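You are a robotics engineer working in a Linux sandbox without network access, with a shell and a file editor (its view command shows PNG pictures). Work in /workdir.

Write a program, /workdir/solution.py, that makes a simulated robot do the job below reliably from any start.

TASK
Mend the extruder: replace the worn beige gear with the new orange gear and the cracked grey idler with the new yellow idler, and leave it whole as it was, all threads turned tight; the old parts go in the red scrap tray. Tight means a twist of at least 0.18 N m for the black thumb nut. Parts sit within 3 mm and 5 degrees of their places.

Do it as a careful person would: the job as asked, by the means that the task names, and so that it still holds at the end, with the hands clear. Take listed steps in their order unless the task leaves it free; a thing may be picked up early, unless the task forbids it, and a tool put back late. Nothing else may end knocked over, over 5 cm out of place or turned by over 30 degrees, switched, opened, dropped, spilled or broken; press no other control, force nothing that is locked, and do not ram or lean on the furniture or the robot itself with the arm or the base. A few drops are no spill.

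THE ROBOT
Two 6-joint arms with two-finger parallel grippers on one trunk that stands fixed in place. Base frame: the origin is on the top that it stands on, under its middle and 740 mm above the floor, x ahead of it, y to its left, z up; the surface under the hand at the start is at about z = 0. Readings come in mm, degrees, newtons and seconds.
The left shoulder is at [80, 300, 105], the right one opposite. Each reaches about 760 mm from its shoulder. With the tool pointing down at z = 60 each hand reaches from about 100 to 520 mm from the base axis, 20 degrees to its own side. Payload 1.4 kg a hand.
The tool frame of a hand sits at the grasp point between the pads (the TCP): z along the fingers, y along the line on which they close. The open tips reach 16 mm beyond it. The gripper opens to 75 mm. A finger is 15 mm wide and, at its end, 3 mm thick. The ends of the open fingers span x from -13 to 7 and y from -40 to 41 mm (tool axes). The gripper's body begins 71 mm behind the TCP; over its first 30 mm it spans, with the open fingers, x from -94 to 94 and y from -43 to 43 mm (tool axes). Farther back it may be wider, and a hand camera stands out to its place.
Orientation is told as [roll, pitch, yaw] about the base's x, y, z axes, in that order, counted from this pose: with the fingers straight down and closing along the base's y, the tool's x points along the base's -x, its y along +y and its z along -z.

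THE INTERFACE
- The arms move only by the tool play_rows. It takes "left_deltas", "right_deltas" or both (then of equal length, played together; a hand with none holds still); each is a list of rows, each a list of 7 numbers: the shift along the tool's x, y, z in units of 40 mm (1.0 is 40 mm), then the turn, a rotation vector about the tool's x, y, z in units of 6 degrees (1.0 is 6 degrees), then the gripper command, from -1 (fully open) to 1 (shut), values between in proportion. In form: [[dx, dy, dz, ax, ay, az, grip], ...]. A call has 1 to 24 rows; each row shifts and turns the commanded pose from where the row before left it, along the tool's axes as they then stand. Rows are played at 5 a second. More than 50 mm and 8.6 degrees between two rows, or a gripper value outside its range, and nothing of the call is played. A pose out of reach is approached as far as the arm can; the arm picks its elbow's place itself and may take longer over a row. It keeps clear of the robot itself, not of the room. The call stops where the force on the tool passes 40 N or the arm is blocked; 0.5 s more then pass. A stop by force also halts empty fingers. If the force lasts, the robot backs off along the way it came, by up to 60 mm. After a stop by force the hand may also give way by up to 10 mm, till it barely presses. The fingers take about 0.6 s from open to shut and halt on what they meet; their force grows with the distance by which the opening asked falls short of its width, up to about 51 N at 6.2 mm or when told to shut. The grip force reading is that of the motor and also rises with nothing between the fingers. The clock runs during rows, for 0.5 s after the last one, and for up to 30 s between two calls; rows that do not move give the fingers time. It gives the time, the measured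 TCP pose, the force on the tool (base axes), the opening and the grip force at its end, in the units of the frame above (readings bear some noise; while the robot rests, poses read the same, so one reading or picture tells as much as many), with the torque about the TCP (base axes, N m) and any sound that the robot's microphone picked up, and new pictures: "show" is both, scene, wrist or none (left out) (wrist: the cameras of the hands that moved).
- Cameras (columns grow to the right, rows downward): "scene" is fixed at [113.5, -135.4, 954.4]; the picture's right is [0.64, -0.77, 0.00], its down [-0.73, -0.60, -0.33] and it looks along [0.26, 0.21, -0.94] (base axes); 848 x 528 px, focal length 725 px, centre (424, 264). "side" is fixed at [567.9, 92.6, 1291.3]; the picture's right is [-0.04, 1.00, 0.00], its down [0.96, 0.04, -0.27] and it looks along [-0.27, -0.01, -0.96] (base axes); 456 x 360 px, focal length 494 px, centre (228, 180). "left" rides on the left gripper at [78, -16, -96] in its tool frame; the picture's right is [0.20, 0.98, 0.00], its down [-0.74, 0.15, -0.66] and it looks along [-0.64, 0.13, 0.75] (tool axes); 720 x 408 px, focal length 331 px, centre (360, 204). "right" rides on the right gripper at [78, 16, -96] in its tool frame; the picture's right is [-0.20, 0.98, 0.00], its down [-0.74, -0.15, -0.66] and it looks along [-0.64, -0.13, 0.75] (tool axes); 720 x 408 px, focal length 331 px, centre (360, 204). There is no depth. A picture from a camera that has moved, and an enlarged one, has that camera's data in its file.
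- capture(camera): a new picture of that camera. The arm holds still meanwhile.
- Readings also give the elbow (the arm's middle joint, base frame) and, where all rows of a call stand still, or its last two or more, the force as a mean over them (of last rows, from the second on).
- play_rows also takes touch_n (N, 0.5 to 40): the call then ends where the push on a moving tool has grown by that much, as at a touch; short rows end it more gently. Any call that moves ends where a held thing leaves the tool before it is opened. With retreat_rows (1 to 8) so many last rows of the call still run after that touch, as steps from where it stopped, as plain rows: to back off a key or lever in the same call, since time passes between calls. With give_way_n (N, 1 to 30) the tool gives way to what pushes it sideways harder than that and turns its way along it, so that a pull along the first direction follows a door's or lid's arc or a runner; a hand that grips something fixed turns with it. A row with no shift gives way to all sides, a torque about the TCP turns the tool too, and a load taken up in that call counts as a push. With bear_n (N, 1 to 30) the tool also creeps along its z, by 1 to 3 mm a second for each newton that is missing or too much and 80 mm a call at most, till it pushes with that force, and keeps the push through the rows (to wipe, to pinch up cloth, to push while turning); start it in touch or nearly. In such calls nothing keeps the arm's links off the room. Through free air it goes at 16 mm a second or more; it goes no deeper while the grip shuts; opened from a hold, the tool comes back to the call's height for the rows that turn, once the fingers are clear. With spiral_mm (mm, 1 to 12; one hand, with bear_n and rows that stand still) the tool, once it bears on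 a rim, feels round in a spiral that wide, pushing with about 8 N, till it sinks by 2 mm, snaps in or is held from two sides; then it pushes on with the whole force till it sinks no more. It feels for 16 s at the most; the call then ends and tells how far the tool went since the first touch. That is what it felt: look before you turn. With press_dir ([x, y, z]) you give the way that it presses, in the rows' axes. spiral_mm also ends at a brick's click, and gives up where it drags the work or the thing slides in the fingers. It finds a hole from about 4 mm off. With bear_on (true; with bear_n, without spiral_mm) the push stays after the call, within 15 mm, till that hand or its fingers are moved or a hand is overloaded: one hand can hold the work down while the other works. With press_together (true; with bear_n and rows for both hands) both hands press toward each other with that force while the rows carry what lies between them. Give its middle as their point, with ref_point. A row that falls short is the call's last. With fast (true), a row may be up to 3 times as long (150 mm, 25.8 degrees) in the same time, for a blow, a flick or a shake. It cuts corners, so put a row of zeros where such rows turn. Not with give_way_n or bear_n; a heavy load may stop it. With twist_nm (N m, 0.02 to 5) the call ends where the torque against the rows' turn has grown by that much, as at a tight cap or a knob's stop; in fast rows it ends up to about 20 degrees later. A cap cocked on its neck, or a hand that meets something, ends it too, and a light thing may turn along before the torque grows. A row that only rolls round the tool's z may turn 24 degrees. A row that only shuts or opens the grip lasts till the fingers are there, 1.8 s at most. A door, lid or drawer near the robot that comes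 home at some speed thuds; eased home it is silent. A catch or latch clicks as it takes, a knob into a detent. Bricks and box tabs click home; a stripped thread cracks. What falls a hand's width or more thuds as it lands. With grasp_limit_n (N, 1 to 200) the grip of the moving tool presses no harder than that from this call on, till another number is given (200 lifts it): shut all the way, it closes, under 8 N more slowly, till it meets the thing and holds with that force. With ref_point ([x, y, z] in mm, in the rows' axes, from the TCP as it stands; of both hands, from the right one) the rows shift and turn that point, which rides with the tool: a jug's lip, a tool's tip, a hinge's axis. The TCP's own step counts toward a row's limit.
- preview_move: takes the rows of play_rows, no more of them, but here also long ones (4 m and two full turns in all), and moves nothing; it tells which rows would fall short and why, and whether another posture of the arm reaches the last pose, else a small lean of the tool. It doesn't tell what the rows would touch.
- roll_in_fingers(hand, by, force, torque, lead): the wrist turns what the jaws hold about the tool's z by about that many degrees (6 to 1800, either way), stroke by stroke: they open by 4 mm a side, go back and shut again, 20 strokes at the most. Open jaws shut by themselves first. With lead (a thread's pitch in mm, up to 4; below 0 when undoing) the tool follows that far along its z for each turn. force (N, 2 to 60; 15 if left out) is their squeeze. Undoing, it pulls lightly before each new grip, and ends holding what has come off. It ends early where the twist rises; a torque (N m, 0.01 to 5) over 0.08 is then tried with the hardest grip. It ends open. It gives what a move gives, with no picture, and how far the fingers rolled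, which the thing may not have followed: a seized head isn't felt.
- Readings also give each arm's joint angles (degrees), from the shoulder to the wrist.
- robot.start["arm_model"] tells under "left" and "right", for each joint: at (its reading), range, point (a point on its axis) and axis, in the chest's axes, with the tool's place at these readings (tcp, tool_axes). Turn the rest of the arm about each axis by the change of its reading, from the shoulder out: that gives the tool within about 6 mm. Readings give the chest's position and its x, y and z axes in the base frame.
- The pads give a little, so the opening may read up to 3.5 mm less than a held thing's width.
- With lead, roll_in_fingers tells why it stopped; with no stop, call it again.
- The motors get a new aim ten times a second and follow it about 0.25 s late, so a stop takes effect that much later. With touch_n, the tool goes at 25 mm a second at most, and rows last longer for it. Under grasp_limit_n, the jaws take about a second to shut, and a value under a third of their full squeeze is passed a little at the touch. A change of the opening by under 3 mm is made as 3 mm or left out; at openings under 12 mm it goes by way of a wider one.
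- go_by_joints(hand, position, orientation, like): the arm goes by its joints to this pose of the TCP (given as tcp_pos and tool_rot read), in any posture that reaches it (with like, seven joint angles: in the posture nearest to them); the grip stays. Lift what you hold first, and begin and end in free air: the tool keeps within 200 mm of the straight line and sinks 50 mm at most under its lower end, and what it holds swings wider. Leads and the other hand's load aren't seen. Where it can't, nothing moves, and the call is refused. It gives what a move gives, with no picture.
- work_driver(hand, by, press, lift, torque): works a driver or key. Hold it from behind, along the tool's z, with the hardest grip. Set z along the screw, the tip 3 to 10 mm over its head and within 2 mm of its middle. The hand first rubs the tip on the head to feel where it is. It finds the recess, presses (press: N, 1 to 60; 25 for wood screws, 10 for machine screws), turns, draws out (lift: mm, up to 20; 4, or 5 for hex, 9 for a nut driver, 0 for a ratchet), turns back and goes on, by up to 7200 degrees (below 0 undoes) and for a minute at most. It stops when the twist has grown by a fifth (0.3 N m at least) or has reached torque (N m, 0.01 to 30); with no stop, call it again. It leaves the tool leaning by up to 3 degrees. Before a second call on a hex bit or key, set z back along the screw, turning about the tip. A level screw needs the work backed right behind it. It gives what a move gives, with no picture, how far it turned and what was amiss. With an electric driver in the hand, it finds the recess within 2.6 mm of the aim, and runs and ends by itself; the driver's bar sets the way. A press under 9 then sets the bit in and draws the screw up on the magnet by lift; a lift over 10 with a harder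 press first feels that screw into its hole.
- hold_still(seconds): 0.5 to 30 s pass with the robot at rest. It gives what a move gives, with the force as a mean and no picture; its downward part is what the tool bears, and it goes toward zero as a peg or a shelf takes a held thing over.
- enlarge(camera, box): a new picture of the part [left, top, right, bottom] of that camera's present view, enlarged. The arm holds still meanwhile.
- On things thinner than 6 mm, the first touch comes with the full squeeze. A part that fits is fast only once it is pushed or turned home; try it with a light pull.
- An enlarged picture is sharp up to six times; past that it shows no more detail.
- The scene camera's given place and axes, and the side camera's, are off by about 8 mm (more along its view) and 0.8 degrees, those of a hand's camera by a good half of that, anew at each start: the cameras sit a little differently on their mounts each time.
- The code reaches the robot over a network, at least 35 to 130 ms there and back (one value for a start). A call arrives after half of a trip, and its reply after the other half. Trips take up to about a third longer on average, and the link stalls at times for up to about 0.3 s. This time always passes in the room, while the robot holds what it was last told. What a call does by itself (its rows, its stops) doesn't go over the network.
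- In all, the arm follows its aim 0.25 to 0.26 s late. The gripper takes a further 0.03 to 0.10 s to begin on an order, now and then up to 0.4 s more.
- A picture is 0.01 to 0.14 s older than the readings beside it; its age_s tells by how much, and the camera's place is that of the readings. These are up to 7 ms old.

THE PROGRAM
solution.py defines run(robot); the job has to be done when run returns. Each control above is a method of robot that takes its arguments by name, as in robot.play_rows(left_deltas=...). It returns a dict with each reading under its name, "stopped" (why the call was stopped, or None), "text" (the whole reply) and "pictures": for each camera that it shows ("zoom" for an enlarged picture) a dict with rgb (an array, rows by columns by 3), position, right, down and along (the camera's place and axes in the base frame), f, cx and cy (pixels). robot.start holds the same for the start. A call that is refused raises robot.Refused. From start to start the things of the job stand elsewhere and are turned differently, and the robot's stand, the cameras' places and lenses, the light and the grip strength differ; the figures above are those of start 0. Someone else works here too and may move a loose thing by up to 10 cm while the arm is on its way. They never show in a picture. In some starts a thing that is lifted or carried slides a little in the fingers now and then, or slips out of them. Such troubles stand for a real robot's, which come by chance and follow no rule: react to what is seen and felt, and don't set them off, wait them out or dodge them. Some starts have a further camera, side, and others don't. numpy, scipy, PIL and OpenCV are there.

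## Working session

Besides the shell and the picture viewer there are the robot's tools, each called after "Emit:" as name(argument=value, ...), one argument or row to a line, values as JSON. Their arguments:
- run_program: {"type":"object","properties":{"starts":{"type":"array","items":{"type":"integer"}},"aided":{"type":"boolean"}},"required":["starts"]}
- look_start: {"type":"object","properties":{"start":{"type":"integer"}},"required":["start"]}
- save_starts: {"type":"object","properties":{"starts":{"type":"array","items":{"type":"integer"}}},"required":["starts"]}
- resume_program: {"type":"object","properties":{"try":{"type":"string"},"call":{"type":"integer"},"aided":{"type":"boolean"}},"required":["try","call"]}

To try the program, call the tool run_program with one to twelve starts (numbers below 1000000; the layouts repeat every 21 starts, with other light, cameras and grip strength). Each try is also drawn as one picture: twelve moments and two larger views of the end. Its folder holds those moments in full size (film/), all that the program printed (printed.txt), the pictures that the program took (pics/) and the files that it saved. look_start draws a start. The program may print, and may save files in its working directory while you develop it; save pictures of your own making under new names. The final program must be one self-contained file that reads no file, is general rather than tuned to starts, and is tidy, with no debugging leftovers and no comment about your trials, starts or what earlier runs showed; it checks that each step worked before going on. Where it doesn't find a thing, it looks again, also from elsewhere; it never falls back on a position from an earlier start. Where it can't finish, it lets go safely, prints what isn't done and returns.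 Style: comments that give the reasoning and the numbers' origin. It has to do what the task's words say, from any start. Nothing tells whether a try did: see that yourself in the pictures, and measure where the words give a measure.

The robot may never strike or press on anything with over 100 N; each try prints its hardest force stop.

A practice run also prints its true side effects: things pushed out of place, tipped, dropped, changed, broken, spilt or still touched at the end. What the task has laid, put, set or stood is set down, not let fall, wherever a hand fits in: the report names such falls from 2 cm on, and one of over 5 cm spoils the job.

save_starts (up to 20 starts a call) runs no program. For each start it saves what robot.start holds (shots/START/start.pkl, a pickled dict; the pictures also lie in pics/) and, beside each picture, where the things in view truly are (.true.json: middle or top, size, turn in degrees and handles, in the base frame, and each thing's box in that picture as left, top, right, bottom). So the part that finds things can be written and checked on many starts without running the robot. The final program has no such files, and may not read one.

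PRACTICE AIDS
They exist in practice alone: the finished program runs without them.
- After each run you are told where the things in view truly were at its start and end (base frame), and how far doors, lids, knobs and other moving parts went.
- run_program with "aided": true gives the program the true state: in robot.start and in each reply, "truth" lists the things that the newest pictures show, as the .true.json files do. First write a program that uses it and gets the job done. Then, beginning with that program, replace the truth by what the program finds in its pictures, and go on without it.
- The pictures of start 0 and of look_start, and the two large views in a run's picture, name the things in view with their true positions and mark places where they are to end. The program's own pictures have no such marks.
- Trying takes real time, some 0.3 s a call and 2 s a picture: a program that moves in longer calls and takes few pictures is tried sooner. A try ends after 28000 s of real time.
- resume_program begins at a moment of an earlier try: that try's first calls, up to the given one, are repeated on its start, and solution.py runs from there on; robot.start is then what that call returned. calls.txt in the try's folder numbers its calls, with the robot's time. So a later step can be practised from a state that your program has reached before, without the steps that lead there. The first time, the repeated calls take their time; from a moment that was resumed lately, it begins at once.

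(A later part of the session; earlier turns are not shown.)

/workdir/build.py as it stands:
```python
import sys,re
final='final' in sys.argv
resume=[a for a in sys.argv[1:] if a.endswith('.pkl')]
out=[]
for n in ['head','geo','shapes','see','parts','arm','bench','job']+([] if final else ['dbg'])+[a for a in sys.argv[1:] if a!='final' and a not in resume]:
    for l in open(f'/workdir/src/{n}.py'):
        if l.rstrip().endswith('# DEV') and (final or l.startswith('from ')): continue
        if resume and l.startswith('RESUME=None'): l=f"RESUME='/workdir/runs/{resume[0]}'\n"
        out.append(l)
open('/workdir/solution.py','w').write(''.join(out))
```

Emit:
run_program(
  starts=[60,61,62,63,64,65,66,67,68,69,70,71],
)

```text
start 60: the program ran to its end; ended at 897 s after 540 calls; force stops 0; side effects: none; picture: runs/043_start60/film.png
truly, at the start (base frame, mm): orange gear middle [248.0, 175.0, 17.0], turned 91.0 degrees; yellow idler middle [254.0, 285.0, 14.0], turned 42.0 degrees; extruder cover middle [230.0, 70.0, 84.0], turned -90.0 degrees; black thumb nut middle [230.0, 80.0, 94.0], turned -90.0 degrees; worn beige gear middle [230.0, 80.0, 67.0], turned -90.0 degrees; cracked grey idler middle [230.0, 105.0, 73.0], turned -90.0 degrees; red scrap tray top [245.0, -78.0, 4.0], turned -90.0 degrees; fan bridge middle [375.0, -380.0, 23.0], turned -90.0 degrees; bridge rest middle [375.0, -380.0, 6.0], turned -90.0 degrees; controller leaflet middle [529.0, -380.0, 133.0], turned -90.0 degrees; stepper driver middle [290.0, -228.0, 18.0], turned -90.0 degrees; spares board middle [281.0, 278.0, 11.0], turned -55.0 degrees; stepper driver middle [290.0, -176.0, 18.0], turned -90.0 degrees; stepper driver middle [240.0, -228.0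, 18.0], turned -90.0 degrees; driver holder middle [240.0, -202.0, 6.0], turned -90.0 degrees; stepper driver middle [240.0, -176.0, 18.0], turned -90.0 degrees
truly, at the end (base frame, mm): orange gear middle [230.0, 80.0, 67.0], turned -17.0 degrees; yellow idler middle [230.0, 105.0, 73.0], turned -91.0 degrees; extruder cover middle [230.0, 70.0, 84.0], turned -89.0 degrees; black thumb nut middle [230.0, 80.0, 94.0], turned 161.0 degrees; worn beige gear middle [204.0, -90.0, 16.0], turned 175.0 degrees; cracked grey idler middle [268.0, -74.0, 10.0], turned -90.0 degrees; red scrap tray top [245.0, -78.0, 4.0], turned -90.0 degrees; fan bridge middle [375.0, -380.0, 23.0], turned -90.0 degrees; bridge rest middle [375.0, -380.0, 6.0], turned -90.0 degrees; controller leaflet middle [529.0, -380.0, 133.0], turned -90.0 degrees; stepper driver middle [290.0, -228.0, 18.0], turned -90.0 degrees; stepper driver middle [290.0, -176.0, 18.0], turned -90.0 degrees; stepper driver middle [240.0, -228.0, 18.0], turned -90.0 degrees; motor pinion middle [230.0, 45.0, 60.0], turned to 0.0 degrees (shut 0.0, open 360.0); driver holder middle [240.0, -202.0, 6.0], turned -90.0 degrees; stepper driver middle [240.0, -176.0, 18.0], turned -90.0 degrees
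truly, parts that move: motor pinion turns from 0 (shut) to 360 (open) degrees: 0 at the start, 0 to 0 on the way, 0 at the end
Done.

start 61: the program ran to its end; ended at 828 s after 519 calls; force stops 0; side effects: none; picture: runs/043_start61/film.png
truly, at the start (base frame, mm): orange gear middle [196.0, 359.0, 17.0], turned 68.0 degrees; yellow idler middle [295.0, 358.0, 11.0], turned 65.0 degrees; extruder cover middle [230.0, 120.0, 84.0], turned -90.0 degrees; black thumb nut middle [230.0, 130.0, 94.0], turned -90.0 degrees; worn beige gear middle [230.0, 130.0, 67.0], turned -90.0 degrees; cracked grey idler middle [230.0, 155.0, 73.0], turned -90.0 degrees; red scrap tray top [245.0, -28.0, 4.0], turned -90.0 degrees; fan bridge middle [375.0, -330.0, 23.0], turned -90.0 degrees; bridge rest middle [375.0, -330.0, 6.0], turned -90.0 degrees; controller leaflet middle [529.0, -330.0, 133.0], turned -90.0 degrees; extruder leaflet middle [529.0, 237.0, 133.0], turned -91.0 degrees; spares board middle [296.0, 297.0, 11.0], turned -90.0 degrees; stepper driver middle [290.0, -178.0, 18.0], turned -90.0 degrees; stepper driver middle [240.0, -178.0, 18.0], turned -90.0 degrees; stepper driver middle [290.0, -126.0, 18.0], turned -90.0 degrees; driver holder middle [240.0, -152.0, 6.0], turned -90.0 degrees
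truly, at the end (base frame, mm): orange gear middle [230.0, 130.0, 67.0], turned -101.0 degrees; yellow idler middle [230.0, 155.0, 73.0], turned -90.0 degrees; extruder cover middle [230.0, 120.0, 84.0], turned -90.0 degrees; black thumb nut middle [230.0, 130.0, 95.0], turned -170.0 degrees; worn beige gear middle [205.0, -34.0, 16.0], turned -96.0 degrees; cracked grey idler middle [270.0, -18.0, 10.0], turned -89.0 degrees; red scrap tray top [245.0, -28.0, 4.0], turned -90.0 degrees; fan bridge middle [375.0, -330.0, 23.0], turned -90.0 degrees; bridge rest middle [375.0, -330.0, 6.0], turned -90.0 degrees; controller leaflet middle [529.0, -330.0, 133.0], turned -90.0 degrees; stepper driver middle [290.0, -178.0, 18.0], turned -90.0 degrees; motor pinion middle [230.0, 95.0, 60.0], turned to 0.0 degrees (shut 0.0, open 360.0); stepper driver middle [240.0, -178.0, 18.0], turned -90.0 degrees; stepper driver middle [290.0, -126.0, 18.0], turned -90.0 degrees; driver holder middle [240.0, -152.0, 6.0], turned -90.0 degrees; stepper driver middle [240.0, -126.0, 18.0], turned -90.0 degrees
truly, parts that move: motor pinion turns from 0 (shut) to 360 (open) degrees: 0 at the start, 0 to 0 on the way, 0 at the end
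Done.

start 62: the program ran to its end; ended at 833 s after 514 calls; force stops 0; side effects: none; picture: runs/043_start62/film.png
truly, at the start (base frame, mm): orange gear middle [326.0, 324.0, 19.0], turned 16.0 degrees; yellow idler middle [135.0, 151.0, 6.0], turned -153.0 degrees; extruder cover middle [280.0, 120.0, 84.0], turned -90.0 degrees; black thumb nut middle [280.0, 130.0, 94.0], turned -90.0 degrees; worn beige gear middle [280.0, 130.0, 67.0], turned -90.0 degrees; cracked grey idler middle [280.0, 155.0, 73.0], turned -90.0 degrees; red scrap tray top [295.0, -28.0, 4.0], turned -90.0 degrees; fan bridge middle [425.0, -330.0, 23.0], turned -90.0 degrees; bridge rest middle [425.0, -330.0, 6.0], turned -90.0 degrees; spares board middle [292.0, 270.0, 11.0], turned -89.0 degrees; stepper driver middle [340.0, -178.0, 18.0], turned -90.0 degrees; controller leaflet middle [579.0, -330.0, 133.0], turned -90.0 degrees; stepper driver middle [290.0, -178.0, 18.0], turned -90.0 degrees; stepper driver middle [340.0, -126.0, 18.0], turned -90.0 degrees; driver holder middle [290.0, -152.0, 6.0], turned -90.0 degrees; extruder leaflet middle [569.0, 160.0, 133.0], turned -74.0 degrees
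truly, at the end (base frame, mm): orange gear middle [280.0, 130.0, 67.0], turned -79.0 degrees; yellow idler middle [280.0, 155.0, 73.0], turned -90.0 degrees; extruder cover middle [280.0, 120.0, 84.0], turned -90.0 degrees; black thumb nut middle [280.0, 130.0, 95.0], turned -125.0 degrees; worn beige gear middle [256.0, -35.0, 16.0], turned -86.0 degrees; cracked grey idler middle [319.0, -23.0, 10.0], turned -90.0 degrees; red scrap tray top [295.0, -28.0, 4.0], turned -90.0 degrees; fan bridge middle [425.0, -330.0, 23.0], turned -90.0 degrees; bridge rest middle [425.0, -330.0, 6.0], turned -90.0 degrees; stepper driver middle [340.0, -178.0, 18.0], turned -90.0 degrees; controller leaflet middle [579.0, -330.0, 133.0], turned -90.0 degrees; stepper driver middle [290.0, -178.0, 18.0], turned -90.0 degrees; stepper driver middle [340.0, -126.0, 18.0], turned -90.0 degrees; driver holder middle [290.0, -152.0, 6.0], turned -90.0 degrees; motor pinion middle [280.0, 95.0, 60.0], turned to 0.0 degrees (shut 0.0, open 360.0); stepper driver middle [290.0, -126.0, 18.0], turned -90.0 degrees
truly, parts that move: motor pinion turns from 0 (shut) to 360 (open) degrees: 0 at the start, 0 to 0 on the way, 0 at the end
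Done.

start 63: the program ran to its end; ended at 892 s after 545 calls; force stops 0; side effects: none; picture: runs/043_start63/film.png
truly, at the start (base frame, mm): orange gear middle [329.0, 250.0, 24.0], turned 66.0 degrees; yellow idler middle [376.0, 65.0, 6.0], turned 178.0 degrees; extruder cover middle [280.0, 70.0, 84.0], turned -90.0 degrees; black thumb nut middle [280.0, 80.0, 94.0], turned -90.0 degrees; worn beige gear middle [280.0, 80.0, 67.0], turned -90.0 degrees; cracked grey idler middle [280.0, 105.0, 73.0], turned -90.0 degrees; red scrap tray top [295.0, -78.0, 4.0], turned -90.0 degrees; stepper driver middle [340.0, -228.0, 18.0], turned -90.0 degrees; fan bridge middle [425.0, -380.0, 23.0], turned -90.0 degrees; bridge rest middle [425.0, -380.0, 6.0], turned -90.0 degrees; stepper driver middle [290.0, -228.0, 18.0], turned -90.0 degrees; spares board middle [291.0, 244.0, 11.0], turned -95.0 degrees; stepper driver middle [340.0, -176.0, 18.0], turned -90.0 degrees; driver holder middle [290.0, -202.0, 6.0], turned -90.0 degrees; stepper driver middle [290.0, -176.0, 18.0], turned -90.0 degrees; controller leaflet middle [579.0, -380.0, 133.0], turned -90.0 degrees
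truly, at the end (base frame, mm): orange gear middle [280.0, 80.0, 67.0], turned -26.0 degrees; yellow idler middle [280.0, 105.0, 73.0], turned -90.0 degrees; extruder cover middle [280.0, 70.0, 84.0], turned -90.0 degrees; black thumb nut middle [280.0, 80.0, 95.0], turned -112.0 degrees; worn beige gear middle [255.0, -86.0, 16.0], turned -84.0 degrees; cracked grey idler middle [318.0, -73.0, 10.0], turned -90.0 degrees; red scrap tray top [295.0, -78.0, 4.0], turned -90.0 degrees; stepper driver middle [340.0, -228.0, 18.0], turned -90.0 degrees; fan bridge middle [425.0, -380.0, 23.0], turned -90.0 degrees; bridge rest middle [425.0, -380.0, 6.0], turned -90.0 degrees; stepper driver middle [290.0, -228.0, 18.0], turned -90.0 degrees; stepper driver middle [340.0, -176.0, 18.0], turned -90.0 degrees; driver holder middle [290.0, -202.0, 6.0], turned -90.0 degrees; stepper driver middle [290.0, -176.0, 18.0], turned -90.0 degrees; controller leaflet middle [579.0, -380.0, 133.0], turned -90.0 degrees; steel thumb nut middle [235.0, -228.0, 13.0], turned -90.0 degrees
truly, parts that move: motor pinion turns from 0 (shut) to 360 (open) degrees: 0 at the start, 0 to 0 on the way, 0 at the end
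Done.

start 64: the program ran to its end; ended at 908 s after 549 calls; force stops 0; side effects: none; picture: runs/043_start64/film.png
truly, at the start (base frame, mm): orange gear middle [411.0, 230.0, 19.0], turned 24.0 degrees; yellow idler middle [378.0, 127.0, 6.0], turned 62.0 degrees; extruder cover middle [280.0, 120.0, 84.0], turned -90.0 degrees; black thumb nut middle [280.0, 130.0, 94.0], turned -90.0 degrees; worn beige gear middle [280.0, 130.0, 67.0], turned -90.0 degrees; cracked grey idler middle [280.0, 155.0, 73.0], turned -90.0 degrees; red scrap tray top [295.0, -28.0, 4.0], turned -90.0 degrees; fan bridge middle [425.0, -330.0, 23.0], turned -90.0 degrees; bridge rest middle [425.0, -330.0, 6.0], turned -90.0 degrees; spares board middle [312.0, 252.0, 11.0], turned -91.0 degrees; stepper driver middle [340.0, -178.0, 18.0], turned -90.0 degrees; controller leaflet middle [579.0, -330.0, 133.0], turned -90.0 degrees; stepper driver middle [290.0, -178.0, 18.0], turned -90.0 degrees; stepper driver middle [340.0, -126.0, 18.0], turned -90.0 degrees; driver holder middle [290.0, -152.0, 6.0], turned -90.0 degrees; stepper driver middle [290.0, -126.0, 18.0], turned -90.0 degrees
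truly, at the end (base frame, mm): orange gear middle [280.0, 130.0, 67.0], turned -57.0 degrees; yellow idler middle [280.0, 155.0, 73.0], turned -90.0 degrees; extruder cover middle [280.0, 120.0, 84.0], turned -90.0 degrees; black thumb nut middle [280.0, 130.0, 94.0], turned -124.0 degrees; worn beige gear middle [254.0, -23.0, 16.0], turned -84.0 degrees; cracked grey idler middle [318.0, -36.0, 10.0], turned -91.0 degrees; red scrap tray top [295.0, -28.0, 4.0], turned -90.0 degrees; fan bridge middle [425.0, -330.0, 23.0], turned -90.0 degrees; bridge rest middle [425.0, -330.0, 6.0], turned -90.0 degrees; stepper driver middle [340.0, -178.0, 18.0], turned -90.0 degrees; controller leaflet middle [579.0, -330.0, 133.0], turned -90.0 degrees; stepper driver middle [290.0, -178.0, 18.0], turned -90.0 degrees; stepper driver middle [340.0, -126.0, 18.0], turned -90.0 degrees; driver holder middle [290.0, -152.0, 6.0], turned -90.0 degrees; motor pinion middle [280.0, 95.0, 60.0], turned to -0.8 degrees (shut 0.0, open 360.0); stepper driver middle [290.0, -126.0, 18.0], turned -90.0 degrees
truly, parts that move: motor pinion turns from 0 (shut) to 360 (open) degrees: 0 at the start, -0.8 to 0 on the way, -0.8 at the end
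Trouble: the cover is not where it was
Done.

start 65: the program ran to its end; ended at 847 s after 514 calls; force stops 0; side effects: none; picture: runs/043_start65/film.png
truly, at the start (base frame, mm): orange gear middle [385.0, 367.0, 12.0], turned 142.0 degrees; yellow idler middle [167.0, 200.0, 6.0], turned 19.0 degrees; extruder cover middle [280.0, 120.0, 84.0], turned -90.0 degrees; black thumb nut middle [280.0, 130.0, 94.0], turned -90.0 degrees; worn beige gear middle [280.0, 130.0, 67.0], turned -90.0 degrees; cracked grey idler middle [280.0, 155.0, 73.0], turned -90.0 degrees; red scrap tray top [295.0, -28.0, 4.0], turned -90.0 degrees; fan bridge middle [425.0, -330.0, 23.0], turned -90.0 degrees; bridge rest middle [425.0, -330.0, 6.0], turned -90.0 degrees; spares board middle [295.0, 280.0, 11.0], turned -90.0 degrees; stepper driver middle [340.0, -178.0, 18.0], turned -90.0 degrees; controller leaflet middle [579.0, -330.0, 133.0], turned -90.0 degrees; stepper driver middle [290.0, -178.0, 18.0], turned -90.0 degrees; stepper driver middle [340.0, -126.0, 18.0], turned -90.0 degrees; driver holder middle [290.0, -152.0, 6.0], turned -90.0 degrees; stepper driver middle [290.0, -126.0, 18.0], turned -90.0 degrees
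truly, at the end (base frame, mm): orange gear middle [280.0, 130.0, 67.0], turned -80.0 degrees; yellow idler middle [280.0, 155.0, 73.0], turned -90.0 degrees; extruder cover middle [281.0, 120.0, 84.0], turned -89.0 degrees; black thumb nut middle [280.0, 130.0, 95.0], turned -93.0 degrees; worn beige gear middle [243.0, -25.0, 16.0], turned 5.0 degrees; cracked grey idler middle [312.0, -23.0, 10.0], turned -89.0 degrees; red scrap tray top [291.0, -28.0, 4.0], turned -90.0 degrees; fan bridge middle [425.0, -330.0, 23.0], turned -90.0 degrees; bridge rest middle [425.0, -330.0, 6.0], turned -90.0 degrees; stepper driver middle [340.0, -178.0, 18.0], turned -90.0 degrees; controller leaflet middle [579.0, -330.0, 133.0], turned -90.0 degrees; stepper driver middle [290.0, -178.0, 18.0], turned -90.0 degrees; stepper driver middle [340.0, -126.0, 18.0], turned -90.0 degrees; driver holder middle [290.0, -152.0, 6.0], turned -90.0 degrees; stepper driver middle [290.0, -126.0, 18.0], turned -90.0 degrees; motor pinion middle [280.0, 95.0, 60.0], turned to -2.0 degrees (shut 0.0, open 360.0)
truly, parts that move: motor pinion turns from 0 (shut) to 360 (open) degrees: 0 at the start, -2.3 to 0 on the way, -2 at the end
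Done.

start 66: the program ran to its end; ended at 897 s after 533 calls; force stops 0; side effects: none; picture: runs/043_start66/film.png
truly, at the start (base frame, mm): orange gear middle [164.0, 465.0, 12.0], turned 23.0 degrees; yellow idler middle [370.0, 591.0, 6.0], turned 160.0 degrees; extruder cover middle [280.0, 320.0, 84.0], turned -90.0 degrees; black thumb nut middle [280.0, 330.0, 94.0], turned -90.0 degrees; worn beige gear middle [280.0, 330.0, 67.0], turned -90.0 degrees; cracked grey idler middle [280.0, 355.0, 73.0], turned -90.0 degrees; red scrap tray top [295.0, 172.0, 4.0], turned -90.0 degrees; black terminal plug middle [354.0, -308.0, 18.0], turned -90.0 degrees; motor pinion middle [280.0, 295.0, 60.0], turned to 0.0 degrees (shut 0.0, open 360.0); green terminal plug middle [312.0, -282.0, 18.0], turned -90.0 degrees; orange terminal plug middle [312.0, -334.0, 18.0], turned -90.0 degrees; plug holder middle [290.0, -308.0, 8.0], turned -90.0 degrees; grey relay middle [268.0, -282.0, 23.0], turned -90.0 degrees; memory stick middle [268.0, -334.0, 28.0], turned -90.0 degrees; extruder leaflet middle [574.0, 381.0, 133.0], turned -76.0 degrees; red scrap tray middle [295.0, 172.0, 12.0], turned -90.0 degrees
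truly, at the end (base frame, mm): orange gear middle [280.0, 330.0, 67.0], turned -164.0 degrees; yellow idler middle [280.0, 355.0, 73.0], turned -90.0 degrees; extruder cover middle [280.0, 320.0, 84.0], turned -90.0 degrees; black thumb nut middle [280.0, 330.0, 94.0], turned 173.0 degrees; worn beige gear middle [254.0, 162.0, 16.0], turned 5.0 degrees; cracked grey idler middle [316.0, 180.0, 10.0], turned -89.0 degrees; red scrap tray top [295.0, 170.0, 4.0], turned -89.0 degrees; black terminal plug middle [354.0, -308.0, 18.0], turned -90.0 degrees; green terminal plug middle [312.0, -282.0, 18.0], turned -90.0 degrees; orange terminal plug middle [312.0, -334.0, 18.0], turned -90.0 degrees; plug holder middle [290.0, -308.0, 8.0], turned -90.0 degrees; grey relay middle [268.0, -282.0, 23.0], turned -90.0 degrees; memory stick middle [268.0, -334.0, 28.0], turned -90.0 degrees; fan bridge middle [425.0, -130.0, 23.0], turned -90.0 degrees; red fuse middle [228.0, -282.0, 16.0], turned -90.0 degrees; blue fuse middle [228.0, -334.0, 16.0], turned -90.0 degrees
truly, parts that move: motor pinion turns from 0 (shut) to 360 (open) degrees: 0 at the start, 0 to 0 on the way, 0 at the end
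Done.

start 67: the program ran to its end; ended at 895 s after 524 calls; force stops 0; side effects: none; picture: runs/043_start67/film.png
truly, at the start (base frame, mm): orange gear middle [363.0, 561.0, 16.0], turned 147.0 degrees; yellow idler middle [182.0, 473.0, 6.0], turned 32.0 degrees; extruder cover middle [280.0, 320.0, 84.0], turned -90.0 degrees; black thumb nut middle [280.0, 330.0, 94.0], turned -90.0 degrees; worn beige gear middle [280.0, 330.0, 67.0], turned -90.0 degrees; cracked grey idler middle [280.0, 355.0, 73.0], turned -90.0 degrees; red scrap tray top [295.0, 172.0, 4.0], turned -90.0 degrees; black terminal plug middle [354.0, -308.0, 18.0], turned -90.0 degrees; motor pinion middle [280.0, 295.0, 60.0], turned to 0.0 degrees (shut 0.0, open 360.0); green terminal plug middle [312.0, -282.0, 18.0], turned -90.0 degrees; orange terminal plug middle [312.0, -334.0, 18.0], turned -90.0 degrees; plug holder middle [290.0, -308.0, 8.0], turned -90.0 degrees; grey relay middle [268.0, -282.0, 23.0], turned -90.0 degrees; memory stick middle [268.0, -334.0, 28.0], turned -90.0 degrees; red scrap tray middle [295.0, 172.0, 12.0], turned -90.0 degrees; fan bridge middle [425.0, -130.0, 23.0], turned -90.0 degrees
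truly, at the end (base frame, mm): orange gear middle [280.0, 330.0, 67.0], turned -90.0 degrees; yellow idler middle [280.0, 355.0, 73.0], turned -90.0 degrees; extruder cover middle [280.0, 320.0, 84.0], turned -90.0 degrees; black thumb nut middle [280.0, 330.0, 95.0], turned -157.0 degrees; worn beige gear middle [245.0, 172.0, 16.0], turned -5.0 degrees; cracked grey idler middle [316.0, 172.0, 10.0], turned -89.0 degrees; red scrap tray top [295.0, 172.0, 4.0], turned -90.0 degrees; black terminal plug middle [354.0, -308.0, 18.0], turned -90.0 degrees; green terminal plug middle [312.0, -282.0, 18.0], turned -90.0 degrees; orange terminal plug middle [312.0, -334.0, 18.0], turned -90.0 degrees; plug holder middle [290.0, -308.0, 8.0], turned -90.0 degrees; grey relay middle [268.0, -282.0, 23.0], turned -90.0 degrees; memory stick middle [268.0, -334.0, 28.0], turned -90.0 degrees; motor pinion middle [280.0, 295.0, 60.0], turned to 0.0 degrees (shut 0.0, open 360.0); fan bridge middle [425.0, -130.0, 23.0], turned -90.0 degrees; red fuse middle [228.0, -282.0, 16.0], turned -90.0 degrees
truly, parts that move: motor pinion turns from 0 (shut) to 360 (open) degrees: 0 at the start, 0 to 0 on the way, 0 at the end
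Done.

start 68: the program ran to its end; ended at 838 s after 508 calls; force stops 0; side effects: none; picture: runs/043_start68/film.png
truly, at the start (base frame, mm): orange gear middle [237.0, 359.0, 21.0], turned 38.0 degrees; yellow idler middle [199.0, 130.0, 6.0], turned 175.0 degrees; extruder cover middle [280.0, 120.0, 84.0], turned -90.0 degrees; black thumb nut middle [280.0, 130.0, 94.0], turned -90.0 degrees; worn beige gear middle [280.0, 130.0, 67.0], turned -90.0 degrees; cracked grey idler middle [280.0, 155.0, 73.0], turned -90.0 degrees; red scrap tray top [295.0, -28.0, 4.0], turned -90.0 degrees; fan bridge middle [425.0, -330.0, 23.0], turned -90.0 degrees; bridge rest middle [425.0, -330.0, 6.0], turned -90.0 degrees; spares board middle [304.0, 317.0, 11.0], turned -102.0 degrees; stepper driver middle [340.0, -178.0, 18.0], turned -90.0 degrees; controller leaflet middle [579.0, -330.0, 133.0], turned -90.0 degrees; stepper driver middle [290.0, -178.0, 18.0], turned -90.0 degrees; stepper driver middle [340.0, -126.0, 18.0], turned -90.0 degrees; driver holder middle [290.0, -152.0, 6.0], turned -90.0 degrees; stepper driver middle [290.0, -126.0, 18.0], turned -90.0 degrees
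truly, at the end (base frame, mm): orange gear middle [280.0, 130.0, 67.0], turned -113.0 degrees; yellow idler middle [280.0, 155.0, 73.0], turned -90.0 degrees; extruder cover middle [280.0, 120.0, 84.0], turned -90.0 degrees; black thumb nut middle [280.0, 130.0, 94.0], turned -165.0 degrees; worn beige gear middle [253.0, -19.0, 16.0], turned -5.0 degrees; cracked grey idler middle [316.0, -25.0, 10.0], turned -90.0 degrees; red scrap tray top [291.0, -28.0, 4.0], turned -90.0 degrees; fan bridge middle [425.0, -330.0, 23.0], turned -90.0 degrees; bridge rest middle [425.0, -330.0, 6.0], turned -90.0 degrees; stepper driver middle [340.0, -178.0, 18.0], turned -90.0 degrees; controller leaflet middle [579.0, -330.0, 133.0], turned -90.0 degrees; stepper driver middle [290.0, -178.0, 18.0], turned -90.0 degrees; stepper driver middle [340.0, -126.0, 18.0], turned -90.0 degrees; motor pinion middle [280.0, 95.0, 60.0], turned to 0.4 degrees (shut 0.0, open 360.0); driver holder middle [290.0, -152.0, 6.0], turned -90.0 degrees; stepper driver middle [290.0, -126.0, 18.0], turned -90.0 degrees
truly, parts that move: motor pinion turns from 0 (shut) to 360 (open) degrees: 0 at the start, 0 to 0.4 on the way, 0.4 at the end
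Done.

start 69: the program ran to its end; ended at 890 s after 520 calls; force stops 0; side effects: none; picture: runs/043_start69/film.png
truly, at the start (base frame, mm): orange gear middle [181.0, 498.0, 19.0], turned -18.0 degrees; yellow idler middle [419.0, 384.0, 6.0], turned 80.0 degrees; extruder cover middle [280.0, 320.0, 84.0], turned -90.0 degrees; black thumb nut middle [280.0, 330.0, 94.0], turned -90.0 degrees; worn beige gear middle [280.0, 330.0, 67.0], turned -90.0 degrees; cracked grey idler middle [280.0, 355.0, 73.0], turned -90.0 degrees; red scrap tray top [295.0, 172.0, 4.0], turned -90.0 degrees; black terminal plug middle [354.0, -308.0, 18.0], turned -90.0 degrees; motor pinion middle [280.0, 295.0, 60.0], turned to 0.0 degrees (shut 0.0, open 360.0); green terminal plug middle [312.0, -282.0, 18.0], turned -90.0 degrees; orange terminal plug middle [312.0, -334.0, 18.0], turned -90.0 degrees; plug holder middle [290.0, -308.0, 8.0], turned -90.0 degrees; grey relay middle [268.0, -282.0, 23.0], turned -90.0 degrees; memory stick middle [268.0, -334.0, 28.0], turned -90.0 degrees; red scrap tray middle [295.0, 172.0, 12.0], turned -90.0 degrees; fan bridge middle [425.0, -130.0, 23.0], turned -90.0 degrees
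truly, at the end (base frame, mm): orange gear middle [280.0, 330.0, 67.0], turned 163.0 degrees; yellow idler middle [280.0, 355.0, 73.0], turned -90.0 degrees; extruder cover middle [280.0, 320.0, 84.0], turned -90.0 degrees; black thumb nut middle [280.0, 330.0, 94.0], turned 165.0 degrees; worn beige gear middle [246.0, 172.0, 16.0], turned 5.0 degrees; cracked grey idler middle [316.0, 178.0, 10.0], turned -90.0 degrees; red scrap tray top [295.0, 172.0, 4.0], turned -90.0 degrees; black terminal plug middle [354.0, -308.0, 18.0], turned -90.0 degrees; plug holder middle [290.0, -308.0, 8.0], turned -90.0 degrees; motor pinion middle [280.0, 295.0, 60.0], turned to 0.0 degrees (shut 0.0, open 360.0); fan bridge middle [425.0, -130.0, 23.0], turned -90.0 degrees; red fuse middle [228.0, -282.0, 16.0], turned -90.0 degrees; blue fuse middle [228.0, -334.0, 16.0], turned -90.0 degrees; bridge rest middle [425.0, -130.0, 6.0], turned -90.0 degrees; controller leaflet middle [579.0, -130.0, 133.0], turned -90.0 degrees; spares board middle [283.0, 509.0, 11.0], turned -90.0 degrees
truly, parts that move: motor pinion turns from 0 (shut) to 360 (open) degrees: 0 at the start, 0 to 0 on the way, 0 at the end
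Done.

start 70: the program ran to its end; ended at 891 s after 544 calls; force stops 0; side effects: none; picture: runs/043_start70/film.png
truly, at the start (base frame, mm): orange gear middle [280.0, 347.0, 18.0], turned 144.0 degrees; yellow idler middle [430.0, 313.0, 6.0], turned -9.0 degrees; extruder cover middle [280.0, 120.0, 84.0], turned -90.0 degrees; black thumb nut middle [280.0, 130.0, 94.0], turned -90.0 degrees; worn beige gear middle [280.0, 130.0, 67.0], turned -90.0 degrees; cracked grey idler middle [280.0, 155.0, 73.0], turned -90.0 degrees; red scrap tray top [295.0, -28.0, 4.0], turned -90.0 degrees; fan bridge middle [425.0, -330.0, 23.0], turned -90.0 degrees; bridge rest middle [425.0, -330.0, 6.0], turned -90.0 degrees; stepper driver middle [340.0, -178.0, 18.0], turned -90.0 degrees; spares board middle [263.0, 291.0, 11.0], turned -121.0 degrees; controller leaflet middle [579.0, -330.0, 133.0], turned -90.0 degrees; stepper driver middle [290.0, -178.0, 18.0], turned -90.0 degrees; stepper driver middle [340.0, -126.0, 18.0], turned -90.0 degrees; driver holder middle [290.0, -152.0, 6.0], turned -90.0 degrees; stepper driver middle [290.0, -126.0, 18.0], turned -90.0 degrees
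truly, at the end (base frame, mm): orange gear middle [280.0, 130.0, 67.0], turned -69.0 degrees; yellow idler middle [280.0, 155.0, 73.0], turned -90.0 degrees; extruder cover middle [280.0, 120.0, 84.0], turned -90.0 degrees; black thumb nut middle [280.0, 130.0, 95.0], turned -162.0 degrees; worn beige gear middle [255.0, -38.0, 16.0], turned -5.0 degrees; cracked grey idler middle [317.0, -22.0, 10.0], turned -90.0 degrees; red scrap tray top [295.0, -28.0, 4.0], turned -90.0 degrees; fan bridge middle [425.0, -330.0, 23.0], turned -90.0 degrees; bridge rest middle [425.0, -330.0, 6.0], turned -90.0 degrees; stepper driver middle [340.0, -178.0, 18.0], turned -90.0 degrees; controller leaflet middle [579.0, -330.0, 133.0], turned -90.0 degrees; stepper driver middle [290.0, -178.0, 18.0], turned -90.0 degrees; stepper driver middle [340.0, -126.0, 18.0], turned -90.0 degrees; motor pinion middle [280.0, 95.0, 60.0], turned to 0.0 degrees (shut 0.0, open 360.0); driver holder middle [290.0, -152.0, 6.0], turned -90.0 degrees; stepper driver middle [290.0, -126.0, 18.0], turned -90.0 degrees
truly, parts that move: motor pinion turns from 0 (shut) to 360 (open) degrees: 0 at the start, 0 to 0 on the way, 0 at the end
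Done.

start 71: the program ran to its end; ended at 869 s after 542 calls; force stops 0; side effects: none; picture: runs/043_start71/film.png
truly, at the start (base frame, mm): orange gear middle [252.0, 313.0, 17.0], turned 34.0 degrees; yellow idler middle [177.0, 200.0, 16.0], turned -65.0 degrees; extruder cover middle [230.0, 70.0, 84.0], turned -90.0 degrees; black thumb nut middle [230.0, 80.0, 94.0], turned -90.0 degrees; worn beige gear middle [230.0, 80.0, 67.0], turned -90.0 degrees; cracked grey idler middle [230.0, 105.0, 73.0], turned -90.0 degrees; red scrap tray top [245.0, -78.0, 4.0], turned -90.0 degrees; fan bridge middle [375.0, -380.0, 23.0], turned -90.0 degrees; bridge rest middle [375.0, -380.0, 6.0], turned -90.0 degrees; controller leaflet middle [529.0, -380.0, 133.0], turned -90.0 degrees; stepper driver middle [290.0, -228.0, 18.0], turned -90.0 degrees; stepper driver middle [290.0, -176.0, 18.0], turned -90.0 degrees; extruder leaflet middle [529.0, 145.0, 133.0], turned -86.0 degrees; stepper driver middle [240.0, -228.0, 18.0], turned -90.0 degrees; spares board middle [225.0, 236.0, 11.0], turned -78.0 degrees; driver holder middle [240.0, -202.0, 6.0], turned -90.0 degrees
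truly, at the end (base frame, mm): orange gear middle [230.0, 80.0, 67.0], turned -16.0 degrees; yellow idler middle [230.0, 105.0, 73.0], turned -90.0 degrees; extruder cover middle [230.0, 70.0, 84.0], turned -90.0 degrees; black thumb nut middle [230.0, 80.0, 95.0], turned -160.0 degrees; worn beige gear middle [204.0, -81.0, 16.0], turned -94.0 degrees; cracked grey idler middle [276.0, -80.0, 10.0], turned -91.0 degrees; red scrap tray top [245.0, -78.0, 4.0], turned -90.0 degrees; fan bridge middle [375.0, -380.0, 23.0], turned -90.0 degrees; bridge rest middle [375.0, -380.0, 6.0], turned -90.0 degrees; controller leaflet middle [529.0, -380.0, 133.0], turned -90.0 degrees; stepper driver middle [290.0, -228.0, 18.0], turned -90.0 degrees; stepper driver middle [290.0, -176.0, 18.0], turned -90.0 degrees; stepper driver middle [240.0, -228.0, 18.0], turned -90.0 degrees; driver holder middle [240.0, -202.0, 6.0], turned -90.0 degrees; stepper driver middle [240.0, -176.0, 18.0], turned -90.0 degrees; motor pinion middle [230.0, 45.0, 60.0], turned to 0.0 degrees (shut 0.0, open 360.0)
truly, parts that move: motor pinion turns from 0 (shut) to 360 (open) degrees: 0 at the start, 0 to 0 on the way, 0 at the end
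Trouble: the thumb nut is not where it was
Done.
```

View /workdir/runs/043_start65/film.png

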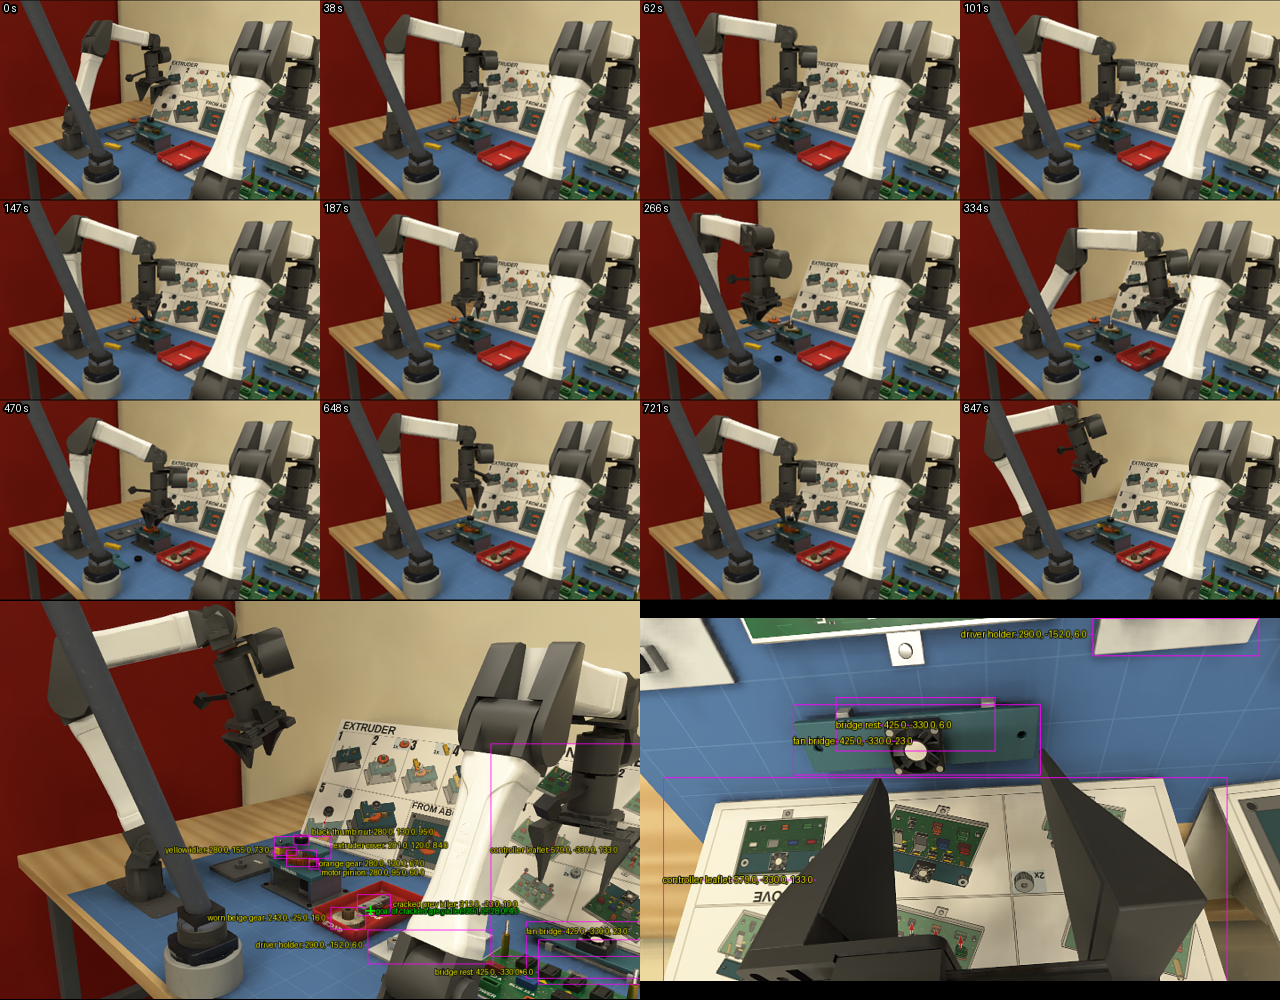

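```bash
cd /workdir && mkdir -p old/v8 && cp src/*.py old/v8/ && cp solution.py old/v8/solution_final.py && python3 - <<'EOF'
import glob,re
for f in sorted(glob.glob('runs/04[12]_start*/log.txt')+glob.glob('runs/03[56]_start*/log.txt')):
    L=open(f).read().split('\n')
    w=[i for i,l in enumerate(L) if l.startswith('  wind')]
    if not w: continue
    # free-running tightening strokes: plays of 23 rows before the first wind
    free=[]
    for l in L[max(0,w[0]-120):w[0]]:
        m=re.match(r'  play 23 \[.*?\] \[.*?\] (\S+) (\S+) (\S+)',l)
        if m and 21<float(m[2])<28 and m[3]=='None': free.append(float(m[1]))
    print(f.split('/')[1],'free',free[-7:],'wind',[float(L[i].split()[2]) for i in w][-8:])
EOF
```

```text
035_start20 free [0.11, 0.1, 0.12, 0.1, 0.06, 0.1, 0.11] wind [0.0, 0.21, 0.48, 0.55]
035_start29 free [0.12, 0.12, 0.09, 0.12, 0.11, 0.1, 0.12] wind [-0.03, 0.22, 0.46, 0.54]
035_start33 free [0.11, 0.1, 0.14, 0.12, 0.16, 0.11, 0.07] wind [0.21, 0.48, 0.56]
035_start34 free [0.08, 0.04, 0.07, 0.07, 0.09, 0.1, 0.05] wind [0.03, 0.26, 0.42, 0.47, 0.49, 0.6]
035_start37 free [0.1, 0.07, 0.14, 0.13, 0.16, 0.11, 0.12] wind [-0.07, 0.23, 0.47, 0.57]
035_start39 free [0.1, 0.09, 0.07, 0.13, 0.08, 0.08, 0.1] wind [-0.06, 0.27, 0.51]
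036_start21 free [0.06, 0.09, 0.11, 0.11, 0.1, 0.12, 0.12] wind [-0.01, 0.33, 0.45, 0.5, 0.56]
036_start22 free [0.08, 0.1, 0.08, 0.04, 0.07, 0.09, 0.08] wind [0.02, 0.28, 0.5, 0.51]
036_start23 free [0.1, 0.07, 0.08, 0.1, 0.06, 0.07, 0.04] wind [-0.02, 0.17, 0.39, 0.56]
036_start24 free [0.09, 0.14, 0.06, 0.12, 0.07, 0.15, 0.11] wind [0.22, 0.46, 0.57]
036_start25 free [0.12, 0.11, 0.09, 0.12, 0.07, 0.11, 0.12] wind [-0.04, 0.15, 0.43, 0.54]
036_start27 free [0.08, 0.08, 0.09, 0.07, 0.13, 0.1, 0.08] wind [-0.05, 0.22, 0.43, 0.54]
036_start28 free [0.12, 0.09, 0.11, 0.08, 0.07, 0.08, 0.07] wind [-0.08, 0.25, 0.5, 0.53]
036_start30 free [0.08, 0.1, 0.12, 0.1, 0.14, 0.12, 0.1] wind [0.09, 0.3, 0.52]
036_start31 free [0.03, 0.08, 0.08, 0.07, 0.09, 0.08, 0.1] wind [0.06, 0.32, 0.52]
036_start32 free [0.04, 0.07, 0.07, 0.08, 0.08, 0.11, 0.09] wind [0.1, 0.29, 0.42, 0.39, 0.43, 0.49, 0.52]
036_start35 free [0.11, 0.1, 0.15, 0.11, 0.08, 0.08, 0.12] wind [-0.09, 0.17, 0.48, 0.53]
041_start40 free [0.07, 0.08, 0.09, 0.11, 0.06, 0.12, 0.09] wind [-0.04, 0.25, 0.43, 0.48, 0.51]
041_start41 free [0.07, 0.08, 0.1, 0.11, 0.11, 0.1, 0.09] wind [-0.02, 0.23, 0.45, 0.59]
041_start42 free [0.08, 0.08, 0.07, 0.08, 0.08, 0.07, 0.12] wind [0.09, 0.25, 0.41, 0.41, 0.42, 0.46, 0.48, 0.52]
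041_start44 free [0.07, 0.07, 0.04, 0.08, 0.07, 0.09, 0.08] wind [0.45, 0.33, 0.24, 0.16, 0.09, 0.14, 0.33, 0.53]
041_start46 free [0.08, 0.13, 0.12, 0.12, 0.08, 0.12, 0.1] wind [0.08, 0.32, 0.5, 0.57]
041_start47 free [0.06, 0.1, 0.1, 0.07, 0.1, 0.07, 0.13] wind [0.38, 0.29, 0.23, 0.13, 0.02, 0.14, 0.42, 0.52]
041_start49 free [0.08, 0.05, 0.08, 0.05, 0.05, 0.08, 0.09] wind [-0.03, 0.26, 0.41, 0.43, 0.48, 0.49, 0.56]
041_start51 free [0.13, 0.11, 0.1, 0.12, 0.12, 0.1, 0.12] wind [0.01, 0.24, 0.34, 0.47, 0.52]
042_start43 free [0.06, 0.09, 0.08, 0.04, 0.04, 0.09, 0.13] wind [0.01, 0.23, 0.46, 0.5, 0.6]
042_start45 free [0.09, 0.11, 0.07, 0.09, 0.13, 0.1, 0.05] wind [-0.03, 0.26, 0.46, 0.45, 0.51]
042_start48 free [0.09, 0.09, 0.04, 0.1, 0.1, 0.08, 0.06] wind [-0.06, 0.23, 0.46, 0.5, 0.58]
042_start50 free [0.09, 0.11, 0.11, 0.14, 0.12, 0.1, 0.09] wind [0.0, 0.28, 0.5, 0.5, 0.57]
042_start52 free [0.1, 0.12, 0.08, 0.1, 0.08, 0.11, 0.09] wind [0.03, 0.28, 0.47, 0.47, 0.6]
042_start53 free [0.1, 0.14, 0.12, 0.09, 0.11, 0.08, 0.12] wind [0.21, 0.42, 0.58]
042_start54 free [0.09, 0.11, 0.1, 0.08, 0.1, 0.09, 0.14] wind [-0.05, 0.19, 0.42, 0.52]
042_start55 free [0.07, 0.08, 0.08, 0.05, 0.09, 0.04, 0.08] wind [0.07, 0.31, 0.48, 0.51]
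042_start56 free [0.11, 0.13, 0.11, 0.11, 0.1, 0.13, 0.1] wind [-0.05, 0.21, 0.43, 0.56]
042_start57 free [0.07, 0.12, 0.14, 0.09, 0.09, 0.12, 0.09] wind [0.02, 0.31, 0.5, 0.54]
042_start58 free [0.11, 0.08, 0.11, 0.13, 0.1, 0.14, 0.08] wind [-0.06, 0.31, 0.48, 0.53]
042_start59 free [0.08, 0.08, 0.11, 0.1, 0.07, 0.06, 0.1] wind [0.0, 0.26, 0.43, 0.47, 0.56]
```

```bash
cd /workdir && python3 build.py && cat lg2.sh
```

```text
#!/bin/bash
# lg2.sh RUN PARTWORD
grep -E "CHECKPOINT|TROUBLE|down on|sight|^grasp|aside|in hand|seated|DROPPED|LOOK|width|set down|truth.*$2" runs/$1/log.txt | sed 's/real.*//' | awk '/truth/{t=$0; next} {if(t!=""&&t!=last){print t; last=t}; t=""; print}' | cut -c1-170
```

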